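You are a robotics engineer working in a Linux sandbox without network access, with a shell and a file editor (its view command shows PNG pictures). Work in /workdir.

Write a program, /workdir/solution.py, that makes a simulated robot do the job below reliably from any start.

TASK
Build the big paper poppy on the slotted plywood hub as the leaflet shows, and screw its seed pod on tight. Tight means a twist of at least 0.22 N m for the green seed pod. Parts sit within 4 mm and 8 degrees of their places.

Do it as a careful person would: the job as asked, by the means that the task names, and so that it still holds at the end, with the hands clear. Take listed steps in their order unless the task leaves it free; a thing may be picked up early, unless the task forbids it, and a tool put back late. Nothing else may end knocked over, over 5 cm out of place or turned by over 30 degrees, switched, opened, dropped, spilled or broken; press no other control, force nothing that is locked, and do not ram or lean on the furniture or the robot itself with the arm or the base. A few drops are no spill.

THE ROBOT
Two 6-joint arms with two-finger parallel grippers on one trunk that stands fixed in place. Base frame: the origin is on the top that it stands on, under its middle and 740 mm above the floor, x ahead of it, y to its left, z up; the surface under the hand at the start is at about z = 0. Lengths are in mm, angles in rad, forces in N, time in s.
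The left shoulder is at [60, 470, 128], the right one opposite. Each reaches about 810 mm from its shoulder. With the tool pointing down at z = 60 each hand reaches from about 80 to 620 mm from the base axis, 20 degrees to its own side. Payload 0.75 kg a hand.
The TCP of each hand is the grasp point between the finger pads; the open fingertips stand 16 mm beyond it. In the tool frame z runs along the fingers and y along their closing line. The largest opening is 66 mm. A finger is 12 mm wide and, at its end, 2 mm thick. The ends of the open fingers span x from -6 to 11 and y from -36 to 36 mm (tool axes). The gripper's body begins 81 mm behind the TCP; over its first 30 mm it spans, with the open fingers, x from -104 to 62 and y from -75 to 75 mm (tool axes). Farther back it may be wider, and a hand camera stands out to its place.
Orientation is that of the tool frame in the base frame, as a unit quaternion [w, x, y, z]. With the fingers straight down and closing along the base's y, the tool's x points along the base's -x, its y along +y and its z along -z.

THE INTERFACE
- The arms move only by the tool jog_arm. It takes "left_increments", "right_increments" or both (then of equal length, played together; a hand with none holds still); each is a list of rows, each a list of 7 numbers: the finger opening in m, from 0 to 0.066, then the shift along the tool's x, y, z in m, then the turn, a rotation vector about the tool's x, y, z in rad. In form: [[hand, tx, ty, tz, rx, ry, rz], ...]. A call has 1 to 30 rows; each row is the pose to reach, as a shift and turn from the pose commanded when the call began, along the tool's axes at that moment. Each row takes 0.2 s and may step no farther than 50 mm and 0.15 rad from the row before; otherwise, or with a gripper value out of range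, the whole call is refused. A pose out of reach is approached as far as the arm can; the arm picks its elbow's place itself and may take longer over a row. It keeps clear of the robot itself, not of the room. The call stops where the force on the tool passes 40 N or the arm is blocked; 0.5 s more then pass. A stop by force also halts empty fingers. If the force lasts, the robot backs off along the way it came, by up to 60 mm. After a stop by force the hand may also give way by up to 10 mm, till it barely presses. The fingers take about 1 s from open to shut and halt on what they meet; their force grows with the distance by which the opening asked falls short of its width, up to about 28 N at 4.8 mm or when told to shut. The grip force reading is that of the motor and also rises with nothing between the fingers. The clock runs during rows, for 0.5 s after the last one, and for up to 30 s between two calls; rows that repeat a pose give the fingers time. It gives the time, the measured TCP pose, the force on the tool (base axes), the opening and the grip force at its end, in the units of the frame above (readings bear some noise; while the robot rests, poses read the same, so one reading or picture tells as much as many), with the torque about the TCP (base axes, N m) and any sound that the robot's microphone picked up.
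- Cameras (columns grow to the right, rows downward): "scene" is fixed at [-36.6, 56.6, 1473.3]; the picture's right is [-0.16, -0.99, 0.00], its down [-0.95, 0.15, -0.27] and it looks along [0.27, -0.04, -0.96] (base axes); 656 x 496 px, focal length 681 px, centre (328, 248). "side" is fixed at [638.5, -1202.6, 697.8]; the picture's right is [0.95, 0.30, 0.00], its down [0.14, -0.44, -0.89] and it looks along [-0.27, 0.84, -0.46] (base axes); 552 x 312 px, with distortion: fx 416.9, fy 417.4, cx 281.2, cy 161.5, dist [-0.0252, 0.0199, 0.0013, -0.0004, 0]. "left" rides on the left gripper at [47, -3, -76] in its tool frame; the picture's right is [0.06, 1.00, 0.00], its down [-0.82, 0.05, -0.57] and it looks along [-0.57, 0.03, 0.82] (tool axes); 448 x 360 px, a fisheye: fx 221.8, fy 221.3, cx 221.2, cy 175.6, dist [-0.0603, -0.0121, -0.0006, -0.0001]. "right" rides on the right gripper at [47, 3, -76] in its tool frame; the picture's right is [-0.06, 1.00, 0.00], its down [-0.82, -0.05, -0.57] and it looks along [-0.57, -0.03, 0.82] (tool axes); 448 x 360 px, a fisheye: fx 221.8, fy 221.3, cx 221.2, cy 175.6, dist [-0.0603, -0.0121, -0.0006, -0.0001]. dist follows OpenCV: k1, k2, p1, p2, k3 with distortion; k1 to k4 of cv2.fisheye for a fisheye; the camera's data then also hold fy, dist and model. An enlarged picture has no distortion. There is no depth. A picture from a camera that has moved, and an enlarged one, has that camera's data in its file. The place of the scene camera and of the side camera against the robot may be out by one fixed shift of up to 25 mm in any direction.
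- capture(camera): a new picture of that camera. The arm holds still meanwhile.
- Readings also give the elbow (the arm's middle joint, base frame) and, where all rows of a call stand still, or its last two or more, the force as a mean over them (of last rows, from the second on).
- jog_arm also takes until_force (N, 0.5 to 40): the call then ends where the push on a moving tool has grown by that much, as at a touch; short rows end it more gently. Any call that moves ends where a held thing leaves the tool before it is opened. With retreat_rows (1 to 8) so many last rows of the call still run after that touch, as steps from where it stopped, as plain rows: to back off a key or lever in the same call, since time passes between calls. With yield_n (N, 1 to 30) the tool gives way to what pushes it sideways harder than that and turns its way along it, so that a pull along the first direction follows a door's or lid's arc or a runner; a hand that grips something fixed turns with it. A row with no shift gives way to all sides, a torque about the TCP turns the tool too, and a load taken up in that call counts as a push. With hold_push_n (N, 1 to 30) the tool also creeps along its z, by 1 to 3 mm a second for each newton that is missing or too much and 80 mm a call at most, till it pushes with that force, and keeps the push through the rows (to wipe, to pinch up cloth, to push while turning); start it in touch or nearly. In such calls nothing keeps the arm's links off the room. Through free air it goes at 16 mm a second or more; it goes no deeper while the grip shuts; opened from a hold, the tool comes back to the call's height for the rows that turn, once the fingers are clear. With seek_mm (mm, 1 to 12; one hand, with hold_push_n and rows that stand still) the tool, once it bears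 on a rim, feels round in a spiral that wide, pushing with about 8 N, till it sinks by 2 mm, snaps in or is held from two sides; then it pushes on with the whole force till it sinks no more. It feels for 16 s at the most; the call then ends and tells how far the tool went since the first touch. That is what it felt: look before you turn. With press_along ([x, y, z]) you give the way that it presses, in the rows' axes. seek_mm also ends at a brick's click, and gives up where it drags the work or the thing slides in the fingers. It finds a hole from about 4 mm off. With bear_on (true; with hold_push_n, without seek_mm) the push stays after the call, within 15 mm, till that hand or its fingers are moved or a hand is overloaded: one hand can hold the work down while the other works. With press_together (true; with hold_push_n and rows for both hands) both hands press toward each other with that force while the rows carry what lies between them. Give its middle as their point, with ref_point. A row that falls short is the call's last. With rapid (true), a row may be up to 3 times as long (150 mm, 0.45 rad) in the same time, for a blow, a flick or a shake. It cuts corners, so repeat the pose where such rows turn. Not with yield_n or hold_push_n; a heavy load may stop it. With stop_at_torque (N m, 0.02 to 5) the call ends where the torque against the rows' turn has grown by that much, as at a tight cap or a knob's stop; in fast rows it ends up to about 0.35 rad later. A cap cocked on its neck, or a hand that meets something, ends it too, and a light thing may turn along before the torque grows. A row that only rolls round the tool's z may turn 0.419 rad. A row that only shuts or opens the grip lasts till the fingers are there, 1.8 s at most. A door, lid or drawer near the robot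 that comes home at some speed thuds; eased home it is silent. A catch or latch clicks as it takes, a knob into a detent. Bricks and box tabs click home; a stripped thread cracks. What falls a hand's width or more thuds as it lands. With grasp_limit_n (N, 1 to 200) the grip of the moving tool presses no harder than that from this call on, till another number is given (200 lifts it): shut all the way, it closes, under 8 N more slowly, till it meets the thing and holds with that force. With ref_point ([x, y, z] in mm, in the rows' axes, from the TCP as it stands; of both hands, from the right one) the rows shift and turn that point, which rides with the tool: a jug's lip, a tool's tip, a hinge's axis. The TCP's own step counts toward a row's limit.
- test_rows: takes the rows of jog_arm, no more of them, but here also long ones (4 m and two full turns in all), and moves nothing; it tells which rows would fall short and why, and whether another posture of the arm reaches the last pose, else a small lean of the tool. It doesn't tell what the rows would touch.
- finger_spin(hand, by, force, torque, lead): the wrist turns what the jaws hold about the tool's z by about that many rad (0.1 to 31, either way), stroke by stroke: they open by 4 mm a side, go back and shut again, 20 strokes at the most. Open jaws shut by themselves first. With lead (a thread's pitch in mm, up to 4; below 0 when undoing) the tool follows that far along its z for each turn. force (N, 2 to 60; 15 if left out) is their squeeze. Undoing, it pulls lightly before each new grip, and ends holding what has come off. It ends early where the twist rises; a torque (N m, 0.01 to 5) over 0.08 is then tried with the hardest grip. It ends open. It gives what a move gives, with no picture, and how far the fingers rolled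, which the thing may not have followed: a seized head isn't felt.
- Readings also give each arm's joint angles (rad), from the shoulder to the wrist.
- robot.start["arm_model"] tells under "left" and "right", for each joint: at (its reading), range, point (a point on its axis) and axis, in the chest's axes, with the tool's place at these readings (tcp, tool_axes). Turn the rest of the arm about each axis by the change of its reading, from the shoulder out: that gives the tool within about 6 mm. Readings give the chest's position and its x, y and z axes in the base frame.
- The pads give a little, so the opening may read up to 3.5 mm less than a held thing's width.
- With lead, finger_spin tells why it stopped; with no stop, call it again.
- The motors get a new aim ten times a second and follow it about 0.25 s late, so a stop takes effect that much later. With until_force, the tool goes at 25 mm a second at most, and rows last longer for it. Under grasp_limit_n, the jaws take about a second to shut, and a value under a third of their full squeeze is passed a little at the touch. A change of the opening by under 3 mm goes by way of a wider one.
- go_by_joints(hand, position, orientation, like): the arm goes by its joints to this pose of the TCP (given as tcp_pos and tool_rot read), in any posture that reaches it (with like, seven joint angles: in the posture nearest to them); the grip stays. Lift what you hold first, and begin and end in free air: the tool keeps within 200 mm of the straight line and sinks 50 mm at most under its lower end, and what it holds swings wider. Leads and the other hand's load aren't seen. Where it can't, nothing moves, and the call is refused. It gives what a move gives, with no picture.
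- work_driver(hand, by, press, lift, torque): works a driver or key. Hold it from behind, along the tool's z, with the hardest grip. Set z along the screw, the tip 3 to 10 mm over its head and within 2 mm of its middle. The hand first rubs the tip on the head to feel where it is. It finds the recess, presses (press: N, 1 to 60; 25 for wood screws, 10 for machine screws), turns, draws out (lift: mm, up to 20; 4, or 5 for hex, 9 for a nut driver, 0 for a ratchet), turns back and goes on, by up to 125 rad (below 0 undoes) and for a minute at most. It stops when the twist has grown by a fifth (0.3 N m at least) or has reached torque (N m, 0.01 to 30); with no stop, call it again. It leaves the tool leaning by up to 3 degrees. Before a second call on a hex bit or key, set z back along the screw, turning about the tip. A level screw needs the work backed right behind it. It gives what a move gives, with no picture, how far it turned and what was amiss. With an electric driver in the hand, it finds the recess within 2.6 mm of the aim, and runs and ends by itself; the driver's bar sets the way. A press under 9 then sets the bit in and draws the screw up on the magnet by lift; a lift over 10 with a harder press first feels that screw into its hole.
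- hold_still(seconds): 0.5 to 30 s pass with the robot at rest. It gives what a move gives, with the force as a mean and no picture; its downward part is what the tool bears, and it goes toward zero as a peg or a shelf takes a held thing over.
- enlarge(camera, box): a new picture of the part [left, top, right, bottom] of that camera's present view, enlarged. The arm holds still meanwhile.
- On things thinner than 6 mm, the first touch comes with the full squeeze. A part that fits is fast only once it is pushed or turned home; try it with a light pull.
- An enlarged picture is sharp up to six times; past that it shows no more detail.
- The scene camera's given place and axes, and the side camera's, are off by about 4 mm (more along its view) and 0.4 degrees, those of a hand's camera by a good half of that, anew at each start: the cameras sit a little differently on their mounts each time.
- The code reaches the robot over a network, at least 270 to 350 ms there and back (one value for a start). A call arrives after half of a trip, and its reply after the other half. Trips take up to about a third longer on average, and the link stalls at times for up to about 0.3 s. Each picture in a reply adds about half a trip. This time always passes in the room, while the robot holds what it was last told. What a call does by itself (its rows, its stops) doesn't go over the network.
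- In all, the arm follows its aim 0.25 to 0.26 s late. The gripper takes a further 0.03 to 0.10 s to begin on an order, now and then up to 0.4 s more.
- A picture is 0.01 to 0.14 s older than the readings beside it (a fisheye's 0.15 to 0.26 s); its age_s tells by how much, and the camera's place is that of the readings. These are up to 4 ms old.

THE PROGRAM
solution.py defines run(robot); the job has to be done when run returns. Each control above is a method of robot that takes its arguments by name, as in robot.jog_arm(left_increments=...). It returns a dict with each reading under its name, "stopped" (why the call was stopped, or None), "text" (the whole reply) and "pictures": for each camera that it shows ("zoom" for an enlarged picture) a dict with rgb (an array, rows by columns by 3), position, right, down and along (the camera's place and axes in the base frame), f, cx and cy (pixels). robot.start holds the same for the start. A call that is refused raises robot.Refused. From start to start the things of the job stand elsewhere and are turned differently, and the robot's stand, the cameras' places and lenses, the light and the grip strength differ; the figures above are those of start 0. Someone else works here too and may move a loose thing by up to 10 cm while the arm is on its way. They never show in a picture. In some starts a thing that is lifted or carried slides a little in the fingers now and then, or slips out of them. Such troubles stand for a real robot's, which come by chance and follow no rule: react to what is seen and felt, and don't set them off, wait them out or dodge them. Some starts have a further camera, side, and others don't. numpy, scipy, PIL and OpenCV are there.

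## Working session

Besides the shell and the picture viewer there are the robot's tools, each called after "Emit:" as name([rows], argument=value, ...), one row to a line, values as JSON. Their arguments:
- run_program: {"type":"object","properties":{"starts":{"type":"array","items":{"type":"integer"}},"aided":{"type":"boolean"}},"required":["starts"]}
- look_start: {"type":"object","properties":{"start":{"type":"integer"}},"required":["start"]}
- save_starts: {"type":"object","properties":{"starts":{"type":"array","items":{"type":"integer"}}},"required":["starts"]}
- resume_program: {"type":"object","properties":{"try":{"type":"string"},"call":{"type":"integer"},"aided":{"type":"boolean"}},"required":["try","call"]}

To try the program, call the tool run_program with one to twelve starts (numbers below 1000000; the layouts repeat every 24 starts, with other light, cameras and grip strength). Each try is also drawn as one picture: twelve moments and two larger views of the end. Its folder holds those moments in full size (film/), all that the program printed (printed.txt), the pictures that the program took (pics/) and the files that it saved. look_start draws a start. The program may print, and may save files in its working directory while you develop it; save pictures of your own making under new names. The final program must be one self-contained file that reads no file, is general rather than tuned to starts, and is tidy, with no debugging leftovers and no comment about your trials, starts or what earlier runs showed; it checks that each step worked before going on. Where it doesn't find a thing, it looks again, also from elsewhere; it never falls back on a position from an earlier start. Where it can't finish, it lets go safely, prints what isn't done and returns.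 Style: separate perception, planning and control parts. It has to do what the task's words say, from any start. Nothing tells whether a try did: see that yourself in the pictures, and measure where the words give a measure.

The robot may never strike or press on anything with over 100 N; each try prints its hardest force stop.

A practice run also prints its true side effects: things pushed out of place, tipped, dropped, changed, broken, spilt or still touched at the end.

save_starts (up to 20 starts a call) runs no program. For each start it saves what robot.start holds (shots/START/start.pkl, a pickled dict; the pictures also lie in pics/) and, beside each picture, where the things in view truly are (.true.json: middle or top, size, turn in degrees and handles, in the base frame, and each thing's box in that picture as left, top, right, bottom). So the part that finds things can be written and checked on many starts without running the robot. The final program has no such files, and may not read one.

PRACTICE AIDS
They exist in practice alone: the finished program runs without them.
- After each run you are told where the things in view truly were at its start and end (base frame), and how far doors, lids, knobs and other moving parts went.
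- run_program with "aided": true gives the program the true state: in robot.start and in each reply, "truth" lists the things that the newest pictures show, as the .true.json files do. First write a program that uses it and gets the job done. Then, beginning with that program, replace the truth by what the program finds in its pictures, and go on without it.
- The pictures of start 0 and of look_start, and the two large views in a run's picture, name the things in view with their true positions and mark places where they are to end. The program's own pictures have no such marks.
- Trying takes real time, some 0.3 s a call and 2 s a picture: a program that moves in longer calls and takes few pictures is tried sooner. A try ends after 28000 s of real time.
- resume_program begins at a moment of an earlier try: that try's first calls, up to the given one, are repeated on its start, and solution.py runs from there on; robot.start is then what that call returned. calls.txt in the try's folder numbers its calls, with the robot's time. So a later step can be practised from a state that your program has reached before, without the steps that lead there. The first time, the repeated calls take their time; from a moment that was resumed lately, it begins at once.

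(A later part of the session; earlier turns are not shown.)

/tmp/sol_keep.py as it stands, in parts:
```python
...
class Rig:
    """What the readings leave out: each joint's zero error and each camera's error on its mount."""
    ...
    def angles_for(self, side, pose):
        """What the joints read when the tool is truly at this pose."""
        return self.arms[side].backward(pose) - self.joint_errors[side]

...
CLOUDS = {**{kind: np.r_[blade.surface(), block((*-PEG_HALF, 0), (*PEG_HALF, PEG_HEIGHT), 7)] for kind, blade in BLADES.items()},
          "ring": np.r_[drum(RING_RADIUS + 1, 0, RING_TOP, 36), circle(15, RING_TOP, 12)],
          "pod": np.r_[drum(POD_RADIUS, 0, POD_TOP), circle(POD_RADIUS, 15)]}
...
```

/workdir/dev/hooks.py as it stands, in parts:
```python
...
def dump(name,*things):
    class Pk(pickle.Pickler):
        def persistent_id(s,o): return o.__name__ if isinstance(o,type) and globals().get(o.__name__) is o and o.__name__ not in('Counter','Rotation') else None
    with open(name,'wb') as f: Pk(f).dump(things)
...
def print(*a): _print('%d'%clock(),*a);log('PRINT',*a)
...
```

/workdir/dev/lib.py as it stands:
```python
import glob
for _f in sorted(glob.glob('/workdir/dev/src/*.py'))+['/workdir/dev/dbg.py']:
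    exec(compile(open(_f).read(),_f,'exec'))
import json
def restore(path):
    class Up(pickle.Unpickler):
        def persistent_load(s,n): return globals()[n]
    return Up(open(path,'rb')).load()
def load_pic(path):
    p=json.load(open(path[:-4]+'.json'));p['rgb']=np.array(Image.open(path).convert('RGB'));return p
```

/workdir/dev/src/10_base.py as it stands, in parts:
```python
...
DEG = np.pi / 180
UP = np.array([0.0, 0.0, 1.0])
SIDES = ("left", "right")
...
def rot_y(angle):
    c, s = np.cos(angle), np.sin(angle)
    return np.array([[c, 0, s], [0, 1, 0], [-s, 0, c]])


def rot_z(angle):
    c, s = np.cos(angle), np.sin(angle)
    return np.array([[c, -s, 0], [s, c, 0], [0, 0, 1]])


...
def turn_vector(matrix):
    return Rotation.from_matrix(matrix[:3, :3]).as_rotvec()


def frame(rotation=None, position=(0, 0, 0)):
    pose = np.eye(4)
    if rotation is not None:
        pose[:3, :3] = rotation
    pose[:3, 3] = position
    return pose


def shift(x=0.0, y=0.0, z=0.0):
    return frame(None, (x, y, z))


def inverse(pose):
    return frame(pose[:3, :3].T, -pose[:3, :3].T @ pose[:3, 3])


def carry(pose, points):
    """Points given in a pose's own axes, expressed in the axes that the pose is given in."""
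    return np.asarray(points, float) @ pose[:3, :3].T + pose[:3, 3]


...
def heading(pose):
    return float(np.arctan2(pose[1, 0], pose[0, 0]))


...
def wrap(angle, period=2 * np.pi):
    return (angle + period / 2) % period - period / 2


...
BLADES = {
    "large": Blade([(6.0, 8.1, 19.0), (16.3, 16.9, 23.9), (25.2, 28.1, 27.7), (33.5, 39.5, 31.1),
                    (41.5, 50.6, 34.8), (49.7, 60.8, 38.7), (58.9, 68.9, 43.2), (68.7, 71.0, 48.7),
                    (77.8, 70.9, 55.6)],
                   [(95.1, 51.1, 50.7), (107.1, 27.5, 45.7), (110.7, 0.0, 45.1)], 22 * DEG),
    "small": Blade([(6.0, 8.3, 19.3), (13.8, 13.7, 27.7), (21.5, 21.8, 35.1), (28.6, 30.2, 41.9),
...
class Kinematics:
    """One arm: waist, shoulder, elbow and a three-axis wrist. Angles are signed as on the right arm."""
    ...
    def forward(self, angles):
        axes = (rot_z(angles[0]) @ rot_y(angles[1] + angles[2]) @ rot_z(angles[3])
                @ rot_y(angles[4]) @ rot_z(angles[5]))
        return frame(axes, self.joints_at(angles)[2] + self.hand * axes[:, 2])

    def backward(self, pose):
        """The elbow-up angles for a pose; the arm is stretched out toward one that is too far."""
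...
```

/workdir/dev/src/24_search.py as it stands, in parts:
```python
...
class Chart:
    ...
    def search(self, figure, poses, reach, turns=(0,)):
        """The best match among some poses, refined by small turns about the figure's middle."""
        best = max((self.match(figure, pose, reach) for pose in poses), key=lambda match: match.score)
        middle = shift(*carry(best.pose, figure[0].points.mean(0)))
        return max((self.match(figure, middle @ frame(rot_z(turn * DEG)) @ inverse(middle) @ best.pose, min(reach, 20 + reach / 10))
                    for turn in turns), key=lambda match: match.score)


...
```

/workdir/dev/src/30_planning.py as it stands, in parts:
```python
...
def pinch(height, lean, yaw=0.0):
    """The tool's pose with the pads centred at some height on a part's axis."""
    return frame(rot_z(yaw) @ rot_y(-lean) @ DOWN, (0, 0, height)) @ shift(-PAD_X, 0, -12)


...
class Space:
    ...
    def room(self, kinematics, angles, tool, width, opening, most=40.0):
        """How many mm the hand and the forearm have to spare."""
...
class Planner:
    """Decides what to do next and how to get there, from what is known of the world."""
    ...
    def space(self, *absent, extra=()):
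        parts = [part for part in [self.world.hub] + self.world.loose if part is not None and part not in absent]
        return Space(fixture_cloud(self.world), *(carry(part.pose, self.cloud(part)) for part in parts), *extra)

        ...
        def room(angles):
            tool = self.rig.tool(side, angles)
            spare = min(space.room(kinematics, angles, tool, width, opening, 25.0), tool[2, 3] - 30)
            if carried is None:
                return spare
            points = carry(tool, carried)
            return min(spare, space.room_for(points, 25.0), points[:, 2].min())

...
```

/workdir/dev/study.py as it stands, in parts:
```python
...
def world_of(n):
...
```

Emit:
run_program(starts=[0], aided=true)

```text
start 0: the program ran to its end; ended at 109 s after 302 calls; force stops 0; side effects: none; picture: runs/029_start0/film.png
truly, at the start (base frame, mm): slotted plywood hub middle [425.0, -102.0, 30.0], turned 90.0 degrees; large red petal middle [220.0, 317.0, 36.0], turned 104.0 degrees; large red petal middle [519.0, 356.0, 8.0], turned 90.0 degrees; large red petal middle [255.0, 175.0, 36.0], turned 104.0 degrees; large red petal middle [439.0, 183.0, 22.0], turned -162.0 degrees; small orange petal middle [271.0, -9.0, 9.0], turned -7.0 degrees; small orange petal middle [478.0, -261.0, 9.0], turned -78.0 degrees; small orange petal middle [50.0, -302.0, 9.0], turned -123.0 degrees; small orange petal middle [515.0, -406.0, 9.0], turned -104.0 degrees; black stamen ring middle [440.0, 27.0, 6.0], turned 145.0 degrees; green seed pod middle [180.0, -105.0, 15.0], turned -108.0 degrees; large petal board middle [334.0, 214.0, 14.0], turned -76.0 degrees; small petal board middle [354.0, -304.0, 14.0], turned -90.0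 degrees; leaflet middle [682.0, 4.0, 133.0], turned -92.0 degrees
truly, at the end (base frame, mm): slotted plywood hub middle [425.0, -102.0, 30.0], turned 90.0 degrees; large red petal middle [220.0, 317.0, 36.0], turned 104.0 degrees; large red petal middle [519.0, 356.0, 8.0], turned 90.0 degrees; large red petal middle [255.0, 175.0, 36.0], turned 104.0 degrees; large red petal middle [439.0, 183.0, 22.0], turned -162.0 degrees; small orange petal middle [271.0, -9.0, 9.0], turned -7.0 degrees; small orange petal middle [478.0, -261.0, 9.0], turned -78.0 degrees; small orange petal middle [50.0, -302.0, 9.0], turned -123.0 degrees; small orange petal middle [515.0, -406.0, 9.0], turned -104.0 degrees; black stamen ring middle [440.0, 27.0, 6.0], turned 145.0 degrees; green seed pod middle [180.0, -105.0, 15.0], turned -108.0 degrees; small petal board middle [354.0, -304.0, 14.0], turned -90.0 degrees; large petal board middle [334.0, 214.0, 14.0], turned -76.0 degrees; leaflet middle [682.0, 4.0, 133.0], turned -92.0 degrees
[357.6, -265.3, 87.4] [ 359.12439204 -265.42640681   96.00668217]
right hand would fall short: row 21, 22, 23, 24, 25, 26, 27, 28, 29, 30 (row 21: the arm would meet the robot's body; short by 6.0 mm and 0.0 rad; no clear posture reaches the last pose from here)
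```

```bash
cd /workdir/dev; python3 - <<'E'
import pickle,re,numpy as np
def rr(run):
    out=[]
    for b,lean,sl,roll,zz,poses,t in pickle.load(open(f'/workdir/runs/{run}/map.pkl','rb'))[:300]:
        k=re.search(r'\(row (\d+): ([^;]*); short by ([\d.]+) mm',t)
        out.append(np.linspace(330,40,30)[int(k[1])-1]+float(k[3]) if k and 'body' in k[2] else np.nan)
    return np.array(out)
a,b=rr('028_start0'),rr('029_start0');print(np.nanpercentile(a-b,[0,5,25,50,75,95,100]))
E
```

```text
[-8.   -3.    1.75 12.   17.   21.   23.  ]
```

```bash
cd /workdir/dev; cat > a_map6.py <<'E'
from lib import *
import re
st=pickle.load(open('/workdir/shots/0/start.pkl','rb'));rig=Rig(st);kin=rig.arms['right']
Ps,A,O,B=[],[],[],[]
for run,op in(('028_start0',66),('029_start0',24)):
  for b,lean,sl,roll,zz,poses,t in pickle.load(open(f'/workdir/runs/{run}/map.pkl','rb')):
    k=re.search(r'\(row (\d+): ([^;]*); short by ([\d.]+) mm',t)
    if not k or k[1]=='1' or 'body' not in k[2]: continue
    pose=poses[int(k[1])-1].copy();pose[:3,3]+=np.array([np.cos(b),np.sin(b),0])*float(k[3])
    A.append(kin.backward(pose));Ps.append(shift(*-kin.shoulder*(1,1,0))@pose);O.append(op);B.append(b)
for r in pickle.load(open('maprows.pkl','rb')):
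    if r[5]: Ps.append(shift(*-rig.arms[r[0]].shoulder*(1,1,0))@r[7]);A.append(r[8]);O.append(66);B.append(abs(r[1]))
Ps,A,O,B=map(np.array,(Ps,A,O,B));pickle.dump((Ps,A,O,B),open('guard2.pkl','wb'))
def f(v,fing):
    x0,y0,z0,h,R=v
    y0=np.abs(y0+fing*O/2)
    c=np.einsum('nij,ni->nj',Ps[:,:3,:3],np.array([0,0,h])-Ps[:,:3,3])
    d=c-np.c_[np.full(len(c),x0),np.clip(c[:,1],-y0,y0),np.full(len(c),z0)]
    return np.linalg.norm(d,axis=1)-R
if __name__=='__main__':
  rs=np.random.RandomState(0)
  for F in ((1,0),(1,1),(1,1,0),(1,1,0,0)):
    g=lambda v:np.min([f(v[5*k:5*k+5],F[k]) for k in range(len(F))],0)
    best=None
    for t in range(20):
        x0=np.concatenate([[0,30-25*F[k],rs.uniform(-120,10),rs.uniform(0,100),150]+rs.randn(5)*10 for k in range(len(F))])
        for k in range(len(F)): x0[5*k+4]+=np.percentile(f(x0[5*k:5*k+5],F[k]),30)
        r=least_squares(g,x0,loss='soft_l1',f_scale=2,max_nfev=50)
        if best is None or r.cost<best.cost: best=r
    e=g(best.x);print(F,best.x.round(1).reshape(-1,5).tolist(),np.bincount(np.argmin([f(v,q) for v,q in zip(best.x.reshape(-1,5),F)],0)),e.std().round(1),np.percentile(e,[0,1,5,25,50,75,95,99,100]))
  for lo in np.arange(0,1.3,.1):
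    s=(B>=lo)&(B<lo+.1);print('%.1f'%lo,s.sum(),np.percentile(e[s],[5,50,95]))
E
python3 a_map6.py
```

```text
(1, 0) [[2.6, -0.3, 4.1, 62.4, 127.2], [-2.0, 33.0, -72.4, 30.1, 162.4]] [532 511] 6.1 [-26.31 -16.65 -11.29  -4.24   0.25   3.28   8.52  14.54  21.1 ]
(1, 1) [[3.3, -0.3, 5.8, 64.2, 126.4], [-2.4, 2.5, -66.4, 23.5, 164.2]] [497 546] 5.8 [-16.15 -13.32  -9.94  -3.86   0.16   2.99   7.9   18.55  24.13]
(1, 1, 0) [[3.3, -1.1, 7.7, 61.8, 125.5], [-2.2, 4.7, -59.2, 32.7, 155.6], [-2.6, 16.4, -89.2, -9.3, 193.2]] [467 451 125] 5.2 [-15.63 -13.52  -9.92  -3.96   0.16   2.98   7.16  10.74  13.32]
(1, 1, 0, 0) [[3.2, -0.9, 8.6, 61.4, 124.9], [-2.3, 4.4, -55.7, 37.1, 152.3], [1.1, 53.5, -83.3, -14.1, 169.6], [65.6, -1.7, -54.0, -49.9, 153.5]] [460 449  81  53] 5.0 [-18.89 -14.09  -9.41  -3.64   0.16   2.82   6.5    8.7   16.7 ]
0.0 140 [-7.51  0.33  6.71]
0.1 58 [-8.37 -0.36  3.85]
0.2 55 [-7.16 -0.7   4.57]
0.3 60 [-8.8   0.85  5.74]
0.4 64 [-9.95  1.86  6.48]
0.5 78 [-3.93  2.73  6.98]
0.6 66 [-4.32  2.19  5.  ]
0.7 50 [-6.    1.62  6.93]
0.8 51 [-8.69  0.93  7.98]
0.9 48 [-8.66 -0.62  5.26]
1.0 117 [-9.93 -0.69  8.25]
1.1 126 [-10.28  -2.19   5.65]
1.2 60 [-12.19  -6.67   4.07]
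```

```bash
cd /workdir/dev; cat > a_near3.py <<'E'
from study import *
def about(R,p): return shift(*p)@frame(R)@shift(*-np.array(p))
cases=[]
for n,rmax in ((16,145),(14,145),(17,140),(9,170)):
    w=world_of(n);pl=Planner(rig,w)
    for p in w.loose:
        if p.kind not in BLADES: continue
        for side in SIDES:
            k=rig.arms[side];o=(p.pose[:3,3]-k.shoulder)[:2];r=np.linalg.norm(o)
            if r>rmax or abs(wrap(heading(p.pose)-np.arctan2(o[1],o[0])))<.3: continue
            own=CLOUDS[p.kind];sp=pl.space(p,extra=[carry(p.pose,own[np.hypot(own[:,0],own[:,1])>16])])
            sg=-np.sign(wrap(heading(p.pose)-np.arctan2(o[1],o[0])))
            for lean in (-28,-12,4,20):
              for yaw in (0,20*sg):
                    pit=BLADES[p.kind].rest_pitch
                    t=p.pose@about(rot_y(-pit)@rot_z(yaw*DEG)@rot_y(pit),(0,0,26))@pinch(26,lean*DEG)
                    a=rig.angles_for(side,t);room=sp.room(k,a,t,15,28,8.)
                    if room<-2: continue
                    cases.append(('%d %s r%.0f lean %d yaw %d room %.0f'%(n,p.kind,r,lean,yaw,room),side,t.tolist(),np.r_[o/r,0].tolist()))
print(len(cases))
open('e12.py','w').write('CASES=%r\n'%cases+'''
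import re
def run(robot):
    st=robot.start;home={}
    for side in SIDES:
        kin=Kinematics(st["arm_model"][side],np.array(st["chest position"]))
        p=kin.forward(np.array([0.6 if side=="right" else -0.6,0.0,1.7,0,1.44,0.]));home[side]=p
        x,y,z,w=Rotation.from_matrix(p[:3,:3]).as_quat().tolist()
        robot.go_by_joints(hand=side,position=p[:3,3].tolist(),orientation=[w,x,y,z])
        robot.jog_arm(**{side+"_increments":[[.028,0,0,0,0,0,0]]*8})
    for name,side,t,o in CASES:
        res=[]
        for h in (0,10,20,40,70):
            offs=np.linspace(115,-30,30)
            poses=[shift(*np.array(o)*d+h*UP)@np.array(t) for d in offs]
            rows=[np.r_[.028,s[:3,3]/1000,turn_vector(s)].tolist() for s in [inverse(home[side])@q for q in poses]]
            tx=robot.test_rows(**{side+"_increments":rows})["text"]
            k=re.search(r'\\(row (\\d+): ([^;]*); short by ([\\d.]+) mm',tx)
            res.append('>30' if not k else '%.0f'%-(offs[int(k[1])-1]+float(k[3]))+('' if 'body' in k[2] else k[2][:8]))
        print(name,*res)
''')
E
python3 a_near3.py; cat src/10_base.py e12.py > ../solution.py
```

```text
32
```

Emit:
run_program(starts=[0], aided=true)

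```text
start 0: the program ran to its end; ended at 65 s after 164 calls; force stops 0; side effects: none; picture: runs/030_start0/film.png
truly, at the start (base frame, mm): slotted plywood hub middle [425.0, -102.0, 30.0], turned 90.0 degrees; large red petal middle [220.0, 317.0, 36.0], turned 104.0 degrees; large red petal middle [519.0, 356.0, 8.0], turned 90.0 degrees; large red petal middle [255.0, 175.0, 36.0], turned 104.0 degrees; large red petal middle [439.0, 183.0, 22.0], turned -162.0 degrees; small orange petal middle [271.0, -9.0, 9.0], turned -7.0 degrees; small orange petal middle [478.0, -261.0, 9.0], turned -78.0 degrees; small orange petal middle [50.0, -302.0, 9.0], turned -123.0 degrees; small orange petal middle [515.0, -406.0, 9.0], turned -104.0 degrees; black stamen ring middle [440.0, 27.0, 6.0], turned 145.0 degrees; green seed pod middle [180.0, -105.0, 15.0], turned -108.0 degrees; large petal board middle [334.0, 214.0, 14.0], turned -76.0 degrees; small petal board middle [354.0, -304.0, 14.0], turned -90.0 degrees; leaflet middle [682.0, 4.0, 133.0], turned -92.0 degrees
truly, at the end (base frame, mm): slotted plywood hub middle [425.0, -102.0, 30.0], turned 90.0 degrees; large red petal middle [220.0, 317.0, 36.0], turned 104.0 degrees; large red petal middle [519.0, 356.0, 8.0], turned 90.0 degrees; large red petal middle [255.0, 175.0, 36.0], turned 104.0 degrees; large red petal middle [439.0, 183.0, 22.0], turned -162.0 degrees; small orange petal middle [271.0, -9.0, 9.0], turned -7.0 degrees; small orange petal middle [478.0, -261.0, 9.0], turned -78.0 degrees; small orange petal middle [50.0, -302.0, 9.0], turned -123.0 degrees; small orange petal middle [515.0, -406.0, 9.0], turned -104.0 degrees; black stamen ring middle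 [440.0, 27.0, 6.0], turned 145.0 degrees; green seed pod middle [180.0, -105.0, 15.0], turned -108.0 degrees; small petal board middle [354.0, -304.0, 14.0], turned -90.0 degrees; large petal board middle [334.0, 214.0, 14.0], turned -76.0 degrees; leaflet middle [682.0, 4.0, 133.0], turned -92.0 degrees
16 large r116 lean -28 yaw 0 room 3 1 -2 -2 -2 5
16 large r116 lean -28 yaw 20 room 1 6 2 2 2 10
16 large r116 lean -12 yaw 0 room 5 -1 -1 -1 -1 7
16 large r116 lean -12 yaw 20 room 2 5 2 2 2 12
16 large r116 lean 4 yaw 0 room 5 -14 -10 -9 -5 8
16 large r116 lean 4 yaw 20 room 2 -1 2 2 2 14
16 large r116 lean 20 yaw 0 room 5 -28 -23 -18 -10 >30
16 small r140 lean -12 yaw 0 room 1 23 22 22 22 >30
16 small r140 lean 4 yaw 0 room 3 18 19 19 20 >30
16 small r140 lean 4 yaw 20 room -0 26 23 23 23 >30
16 small r140 lean 20 yaw 0 room 4 6 10 12 17 >30
16 small r140 lean 20 yaw 20 room 1 17 20 20 22 >30
14 small r142 lean 4 yaw 0 room 3 8 8 8 10 >30
14 small r142 lean 4 yaw 20 room 1 15 13 13 13 >30
14 small r142 lean 20 yaw 0 room 4 -2 1 3 9 >30
14 small r142 lean 20 yaw 20 room 1 10 11 11 12 >30
17 large r139 lean -28 yaw 0 room 3 17 17 17 17 >30
17 large r139 lean -28 yaw -20 room 1 22 19 19 19 >30
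17 large r139 lean -12 yaw 0 room 5 9 10 11 14 >30
17 large r139 lean -12 yaw -20 room 2 20 19 19 19 >30
17 large r139 lean 4 yaw 0 room 7 -1 2 5 12 >30
17 large r139 lean 4 yaw -20 room 2 8 12 13 16 >30
17 large r139 lean 20 yaw 0 room 7 -8 -4 -0 9 >30
17 large r139 lean 20 yaw -20 room 3 -6 -1 3 12 >30
9 large r169 lean -28 yaw 0 room 3 >30 >30 >30 >30 >30
9 large r169 lean -28 yaw 20 room 1 >30 >30 >30 >30 >30
9 large r169 lean -12 yaw 0 room 5 >30 >30 >30 >30 >30
9 large r169 lean -12 yaw 20 room 2 >30 >30 >30 >30 >30
9 large r169 lean 4 yaw 0 room 7 >30 >30 >30 >30 >30
9 large r169 lean 4 yaw 20 room 2 >30 >30 >30 >30 >30
9 large r169 lean 20 yaw 0 room 7 13 20 24 >30 >30
9 large r169 lean 20 yaw 20 room 3 19 >30 >30 >30 >30
```

```bash
cd /workdir/runs; grep -h -i "out of reach" 02[4-7]*/log.txt | cut -c1-420 | head -8; cat /workdir/dev/src/28_world.py /workdir/dev/src/29_sight.py
```

```text
 621    robot: None right hand out of reach, approached as far as the arm can: row 4 (row 4: the arm would meet the robot's body; short by 4.0 mm and 0.0 rad)
 623    robot: None right hand out of reach, approached as far as the arm can: row 5 (row 5: the arm would meet the robot's body; short by 5.0 mm and 0.0 rad)
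 625    robot: None right hand out of reach, approached as far as the arm can: row 5 (row 5: the arm would meet the robot's body; short by 4.0 mm and 0.0 rad)
 626    robot: None right hand out of reach, approached as far as the arm can: row 5 (row 5: the arm would meet the robot's body; short by 4.0 mm and 0.0 rad)
 628    robot: None right hand out of reach, approached as far as the arm can: row 5 (row 5: the arm would meet the robot's body; short by 5.0 mm and 0.0 rad)
 630    robot: None right hand out of reach, approached as far as the arm can: row 1 (row 1: the arm would meet the robot's body; short by 4.0 mm and 0.0 rad)
 756    robot: None right hand out of reach, approached as far as the arm can: row 4 (row 4: the arm would meet the robot's body; short by 6.0 mm and 0.0 rad)
 758    robot: None right hand out of reach, approached as far as the arm can: row 5 (row 5: the arm would meet the robot's body; short by 5.0 mm and 0.0 rad)


class World:
    """What is known of the table: where things are and how far the flower has got."""

    LOW, HIGH, PITCH = np.array([-120.0, -800.0]), np.array([780.0, 800.0]), 2.0

    def __init__(self):
        self.hub, self.fitted, self.loose = None, set(), []
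        self.leaflet, self.boards, self.ground = None, [], None

    def open_places(self, kind=None):
        return [place for place, (belongs, _) in PLACES.items() if place not in self.fitted and kind in (None, belongs)]

    def place_of(self, part):
        """The open place that a part counted as loose has in fact gone into, if any."""
        for place in self.open_places(part.kind):
            miss = difference(self.hub.pose @ RESTING[place][1], part.pose)
            if np.linalg.norm(miss[:3]) < 7 * DEG and np.linalg.norm(miss[3:5]) < 4 and miss[5] < 12 and part.kind in BLADES:
                return place
        return None

    def missing(self):
        """The kinds of the things that are still to be found."""
        wanted = Counter(PLACES[place][0] for place in self.open_places()) - Counter(part.kind for part in self.loose)
        return ["hub"] * (self.hub is None) + list(wanted.elements())

    def map_fixtures(self, view):
        """Find the table top, the leaflet and the boards in a view of the whole table."""
        chart = Chart(view, self.LOW, self.HIGH, 0.0, self.PITCH)
        self.ground = cv2.morphologyEx((chart.material == TABLE).astype(np.uint8), cv2.MORPH_OPEN, np.ones((3, 3))) > 0
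        coarse = Chart(view, self.LOW, self.HIGH, 0.0, 2 * self.PITCH)
        leaflet = search_leaflet(coarse)
        self.leaflet = leaflet.pose if leaflet.score > 0.3 else None
        self.boards = search_boards(self.table_only(coarse))

    def table_only(self, chart):
        """The chart without the leaflet's drawings and without what lies beyond the table's edges."""
        corners = self.LOW + self.PITCH * cv2.convexHull(cv2.findNonZero(self.ground.astype(np.uint8)))[:, 0]
        table = [Patch(np.c_[corners, np.zeros(len(corners))], "table", True)]
        chart = chart.without(~chart.region(table, np.eye(4), 5))
        return chart if self.leaflet is None else chart.less([Patch(leaflet_face(), "card", True)], self.leaflet, 8)

    def unexplained(self, chart, save=None):
        """The chart without the leaflet and without all known parts save one."""
        chart = self.table_only(chart)
        for part in [self.hub] * (self.hub is not None) + self.loose:
            if part is not save:
                chart = chart.less(self.figure(part), part.pose)
        return chart

    def figure(self, part):
        return flower_figure(self.fitted) if part.kind == "hub" else FIGURES[part.kind]

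    def off_boards(self, chart):
        """The chart without the boards' wood, which looks like the hub's."""
        for board in self.boards:
            chart = chart.without(chart.region(board_figure(board.half), board.pose, 5) & np.isin(chart.material, (PALE, BROWN)))
        return chart

    def review(self, view):
        """Forget what a view belies, and look in it for what is missing."""
        chart = self.table_only(Chart(view, self.LOW, self.HIGH, 10.0, self.PITCH))
        for part in [self.hub] * (self.hub is not None) + self.loose:
            match = chart.match(self.figure(part), part.pose, 16)
            if match.clash > 0.22:
                self.forget(part)
            elif match.score > 0.5 and distance(match.pose, part.pose) > 12:
                part.pose = match.pose
        if self.hub is None:
            match = search_flower(self.off_boards(self.unexplained(chart)), self.fitted, (330, 0), 420)
            self.hub = Part("hub", match.pose) if match.score > 0.35 else None
        if set(BLADES) & set(self.missing()):
            for kind, match in search_petals(self.unexplained(chart)):
                if kind in self.missing():
                    self.loose.append(Part(kind, self.supported(kind, match.pose)))
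        for kind in {"ring", "pod"} & set(self.missing()):
            match = search_round(self.unexplained(chart), kind, (330, 0), 700)
            if match.score > 0.5:
                self.loose.append(Part(kind, match.pose))
        for part in [self.hub] * (self.hub is not None) + self.loose:
            self.ground |= chart.region(self.figure(part), part.pose, 12)
        self.ground |= chart.material == TABLE

    def forget(self, part):
        if part is self.hub:
            self.hub = None
        elif part in self.loose:
            self.loose.remove(part)

    def supported(self, kind, pose):
        """A petal's rough pose, made upright in a slot or a socket and lying anywhere else."""
        for slot in self.open_places(kind) * (self.hub is not None):
            seat = self.hub.pose @ RESTING[slot][1]
            if distance(seat, pose) < 20 and abs(wrap(heading(pose) - heading(seat))) < 0.15:
                return seat
        for board in self.boards:
            for socket in board.sockets():
                if np.linalg.norm((socket - pose[:3, 3])[:2]) < 22 and abs(wrap(heading(pose) - heading(board.pose), np.pi / 2)) < 0.15:
                    return frame(rot_z(heading(pose)) @ rot_y(SOCKET_PITCH), socket)
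        lying = BLADES[kind].lying(heading(pose))
        return shift(*(carry(pose, BLADES[kind].middle) - carry(lying, BLADES[kind].middle))[:2]) @ lying


LEVEL = 0.002  # how far a thing that lies flat may seem to be tilted, in rad


def refine(view, outline, pose, doubt, reach):
    """Fit an outline that is already within reach mm of its edges."""
    reaches = [step for step in (8, 6, 4, 3, 2, 1.4, 1, 0.7, 0.5) if step <= reach] + [0.5]
    return align(view, outline, pose, doubt, reaches)


def fit_petal(view, kind, guesses, doubt):
    """A petal's full pose from rough ones: first by its colours alone, then by its edges."""
    flat = plain(view)
    rough = max((align(flat, OUTLINES[kind], guess, doubt, (14, 11, 8, 6, 4, 3, 2, 2)) for guess in guesses), key=lambda fit: fit.count)
    return refine(view, OUTLINES[kind], rough.pose, np.multiply(doubt, 0.5), 2)


def fit_supported(view, kind, pose):
    """A petal's pose, given a rough one and that it rests on the table, in a socket or in a slot."""
    axes = np.kron(np.eye(2), pose[:3, :3])

    def prior(level, turn, sideways):
        return axes.T @ np.diag(1 / np.square([level, level, turn, sideways, sideways, 2.0])) @ axes
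    outline = resting_outline(kind, pose)
    rough = align(plain(view), outline, pose, prior(0.01, 0.15, 10), (14, 11, 8, 6, 4, 3, 2, 2))
    return refine(view, outline, rough.pose, prior(0.025, 0.05, 4), 3)


def sight_flower(view, world, reach, doubt):
    """The hub's pose, within reach mm of where it is thought to be, or None."""
    pose, figure = world.hub.pose, flower_figure(world.fitted)
    if reach > 6:
        chart = world.off_boards(world.unexplained(Chart.around(view, pose[:3, 3], reach + 190, HUB_TOP), world.hub))
        match = chart.search(figure, [pose @ turn for turn in headings((0, 0, 0), 24, 6)], reach, (-3, -1.5, 0, 1.5, 3))
        pose, reach = match.pose, 4
    fit = refine(view, flower_outline(world.fitted), pose, doubt, reach)
    return fit if fit.share > 0.6 and fit.count > 25 else None


def sight_loose(view, world, part):
    """A loose part's pose in a close view of the place where it is thought to be, or None."""
    chart = world.unexplained(Chart.around(view, part.pose[:3, 3], 230), part)
    if part.kind in BLADES:
        middle = BLADES[part.kind].middle
        found = [match.pose for kind, match in search_petals(chart) if kind == part.kind] or [part.pose]
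        pose = min(found, key=lambda pose: np.linalg.norm(carry(pose, middle) - carry(part.pose, middle)))
        guesses = [chart.match(FIGURES[part.kind], part.pose, 40).pose, pose]
        guesses += [pose @ shift(*middle) @ frame(rot_x(roll * DEG)) @ shift(*-middle) for roll in (-14, 14)]
        free = fit_petal(view, part.kind, guesses, (0.3, 0.3, 0.2, 15, 15, 15))
        fits = [fit_supported(view, part.kind, world.supported(part.kind, rough)) for rough in (pose, free.pose)]
        fit = max(fits + [free], key=lambda fit: fit.share + fit.count / 400 - 0.04 * (fit is free))
    else:
        match = search_round(chart, part.kind, part.pose[:3, 3], 130)
        fit = refine(view, OUTLINES[part.kind], match.pose, (LEVEL, LEVEL, LEVEL, 5, 5, 5), 4) if match.score > 0.45 else None
    return fit if fit and fit.share > 0.55 else None


def sight_held(view, kind, grip, roughly):
    """The pose, in the tool's axes, of the part between the fingers, or None."""
    if kind not in BLADES:
        fit = refine(view, OUTLINES[kind], view.tool @ grip, (0.02, 0.02, LEVEL, 3, 3, 2), 4 if roughly else 2)
    elif roughly:
        pads = carry(inverse(grip), (PAD_X, 0, 10))
        lever = np.block([[np.eye(3), np.zeros((3, 3))], [np.cross(np.eye(3), pads).T, np.eye(3)]])
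        prior = lever.T @ np.diag(1 / np.square([0.04, 0.08, 0.04, 2.0, 1.0, 2.0])) @ lever
        fits = [refine(view, OUTLINES[kind], view.tool @ grip @ shift(*pads) @ frame(rot_y(swing * DEG)) @ shift(*-pads), prior, 4)
                for swing in (0, -9, 9, -18, 18, -30, 30, 45)]
        fit = max(fits, key=lambda fit: fit.share + fit.count / 200 + 0.1 * (fit is fits[0]))
    else:
        fit = refine(view, OUTLINES[kind], view.tool @ grip, (0.01, 0.015, 0.01, 1, 1, 1), 1.4)
    return inverse(view.tool) @ fit.pose if fit.share > 0.55 and fit.count > 15 else None


def sight_fitted(view, world, place, height=POD_TRAVEL):
    """The pose of the part in a place on the flower, or None; a pod is expected at some height above its seat."""
    kind, pose = RESTING[place]
    doubt = (0.03, 0.05, 0.02, 0.7, 0.7, 5) if kind in BLADES else (0.01, 0.01, LEVEL, 0.5, 0.5, 5)
    guess = world.hub.pose @ pose @ shift(z=height * (kind == "pod"))
    fit = refine(view, fitted_outline(place, world.fitted), guess, doubt, 3)
    return fit.pose if fit.share > (0.55 if kind in BLADES else 0.4) else None


def is_home(place, pose):
    """Whether a part at this pose in the hub's frame is fitted; the pod only has to stand on the stud."""
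    miss = difference(RESTING[place][1], pose)
    highest = POD_TRAVEL + 3 if place == "pod" else 3.0
    return np.linalg.norm(miss[:3]) < 3.5 * DEG and np.linalg.norm(miss[3:5]) < 2.5 and miss[5] < highest


def cover_part(view, kind, pose):
    for patch in FIGURES[kind]:
        view.cover(carry(pose, patch.points), patch.convex, 1.0 if patch.convex else 3.0)


def arm_hulls(kinematics, angles):
    """Convex clouds that take in an arm's foot, links and hand."""
    shoulder, elbow, wrist = kinematics.joints_at(angles)
    ball = np.r_[drum(42, -35, 35, 8), circle(55, 0, 8)]
    hand = carry(kinematics.forward(angles), np.concatenate([block(*box) for box in HAND_BOXES] + [finger_hull(WIDE_OPEN, 1), finger_hull(WIDE_OPEN, -1)]))
    return [drum(ARM_FOOT, 0, 20) + shoulder * (1, 1, 0), np.r_[ball + shoulder, ball + elbow], np.r_[ball + elbow, ball + wrist], hand]
```

```bash
cd /workdir/dev; cat > a_map7.py <<'E'
from lib import *
Ps,A,O,B=pickle.load(open('guard2.pkl','rb'))
def f(z0,h,R):
    c=np.einsum('nij,ni->nj',Ps[:,:3,:3],np.array([0,0,h])-Ps[:,:3,3])
    return np.linalg.norm(np.c_[c[:,0],np.maximum(np.abs(c[:,1])-O/2,0),c[:,2]-z0],axis=1)-R
g=lambda v:np.minimum(f(*v[:3]),f(*v[3:]))
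r=least_squares(g,[6,64,126,-66,24,166],loss='soft_l1',f_scale=3);e=g(r.x);print(r.x,np.percentile(e,[0,1,5,25,50,75,95,99,100]))
for lo,hi in((0,2.35),(2.35,2.5),(2.5,2.65),(2.65,2.8),(2.8,3.2)):
    s=(A[:,2]>lo)&(A[:,2]<=hi);print(lo,hi,s.sum(),np.percentile(e[s],[0,5,25,50,75,95,100]))
E
python3 a_map7.py
```

```text
[  3.1   57.82 127.09 -67.2   21.64 165.85] [-17.45 -14.08 -10.64  -3.9    0.04   3.68   7.76  16.27  25.36]
0 2.35 139 [-13.4   -6.72  -1.55   2.24   4.25   6.43   8.51]
2.35 2.5 258 [-17.45 -11.73  -4.92  -0.89   2.48   5.8    8.42]
2.5 2.65 313 [-15.9   -9.54  -2.6    1.28   4.65   9.28  23.87]
2.65 2.8 267 [-14.53  -9.66  -4.17  -0.3    3.25   9.81  25.36]
2.8 3.2 66 [-12.74 -11.62  -8.14  -3.77   0.46  15.55  19.29]
```

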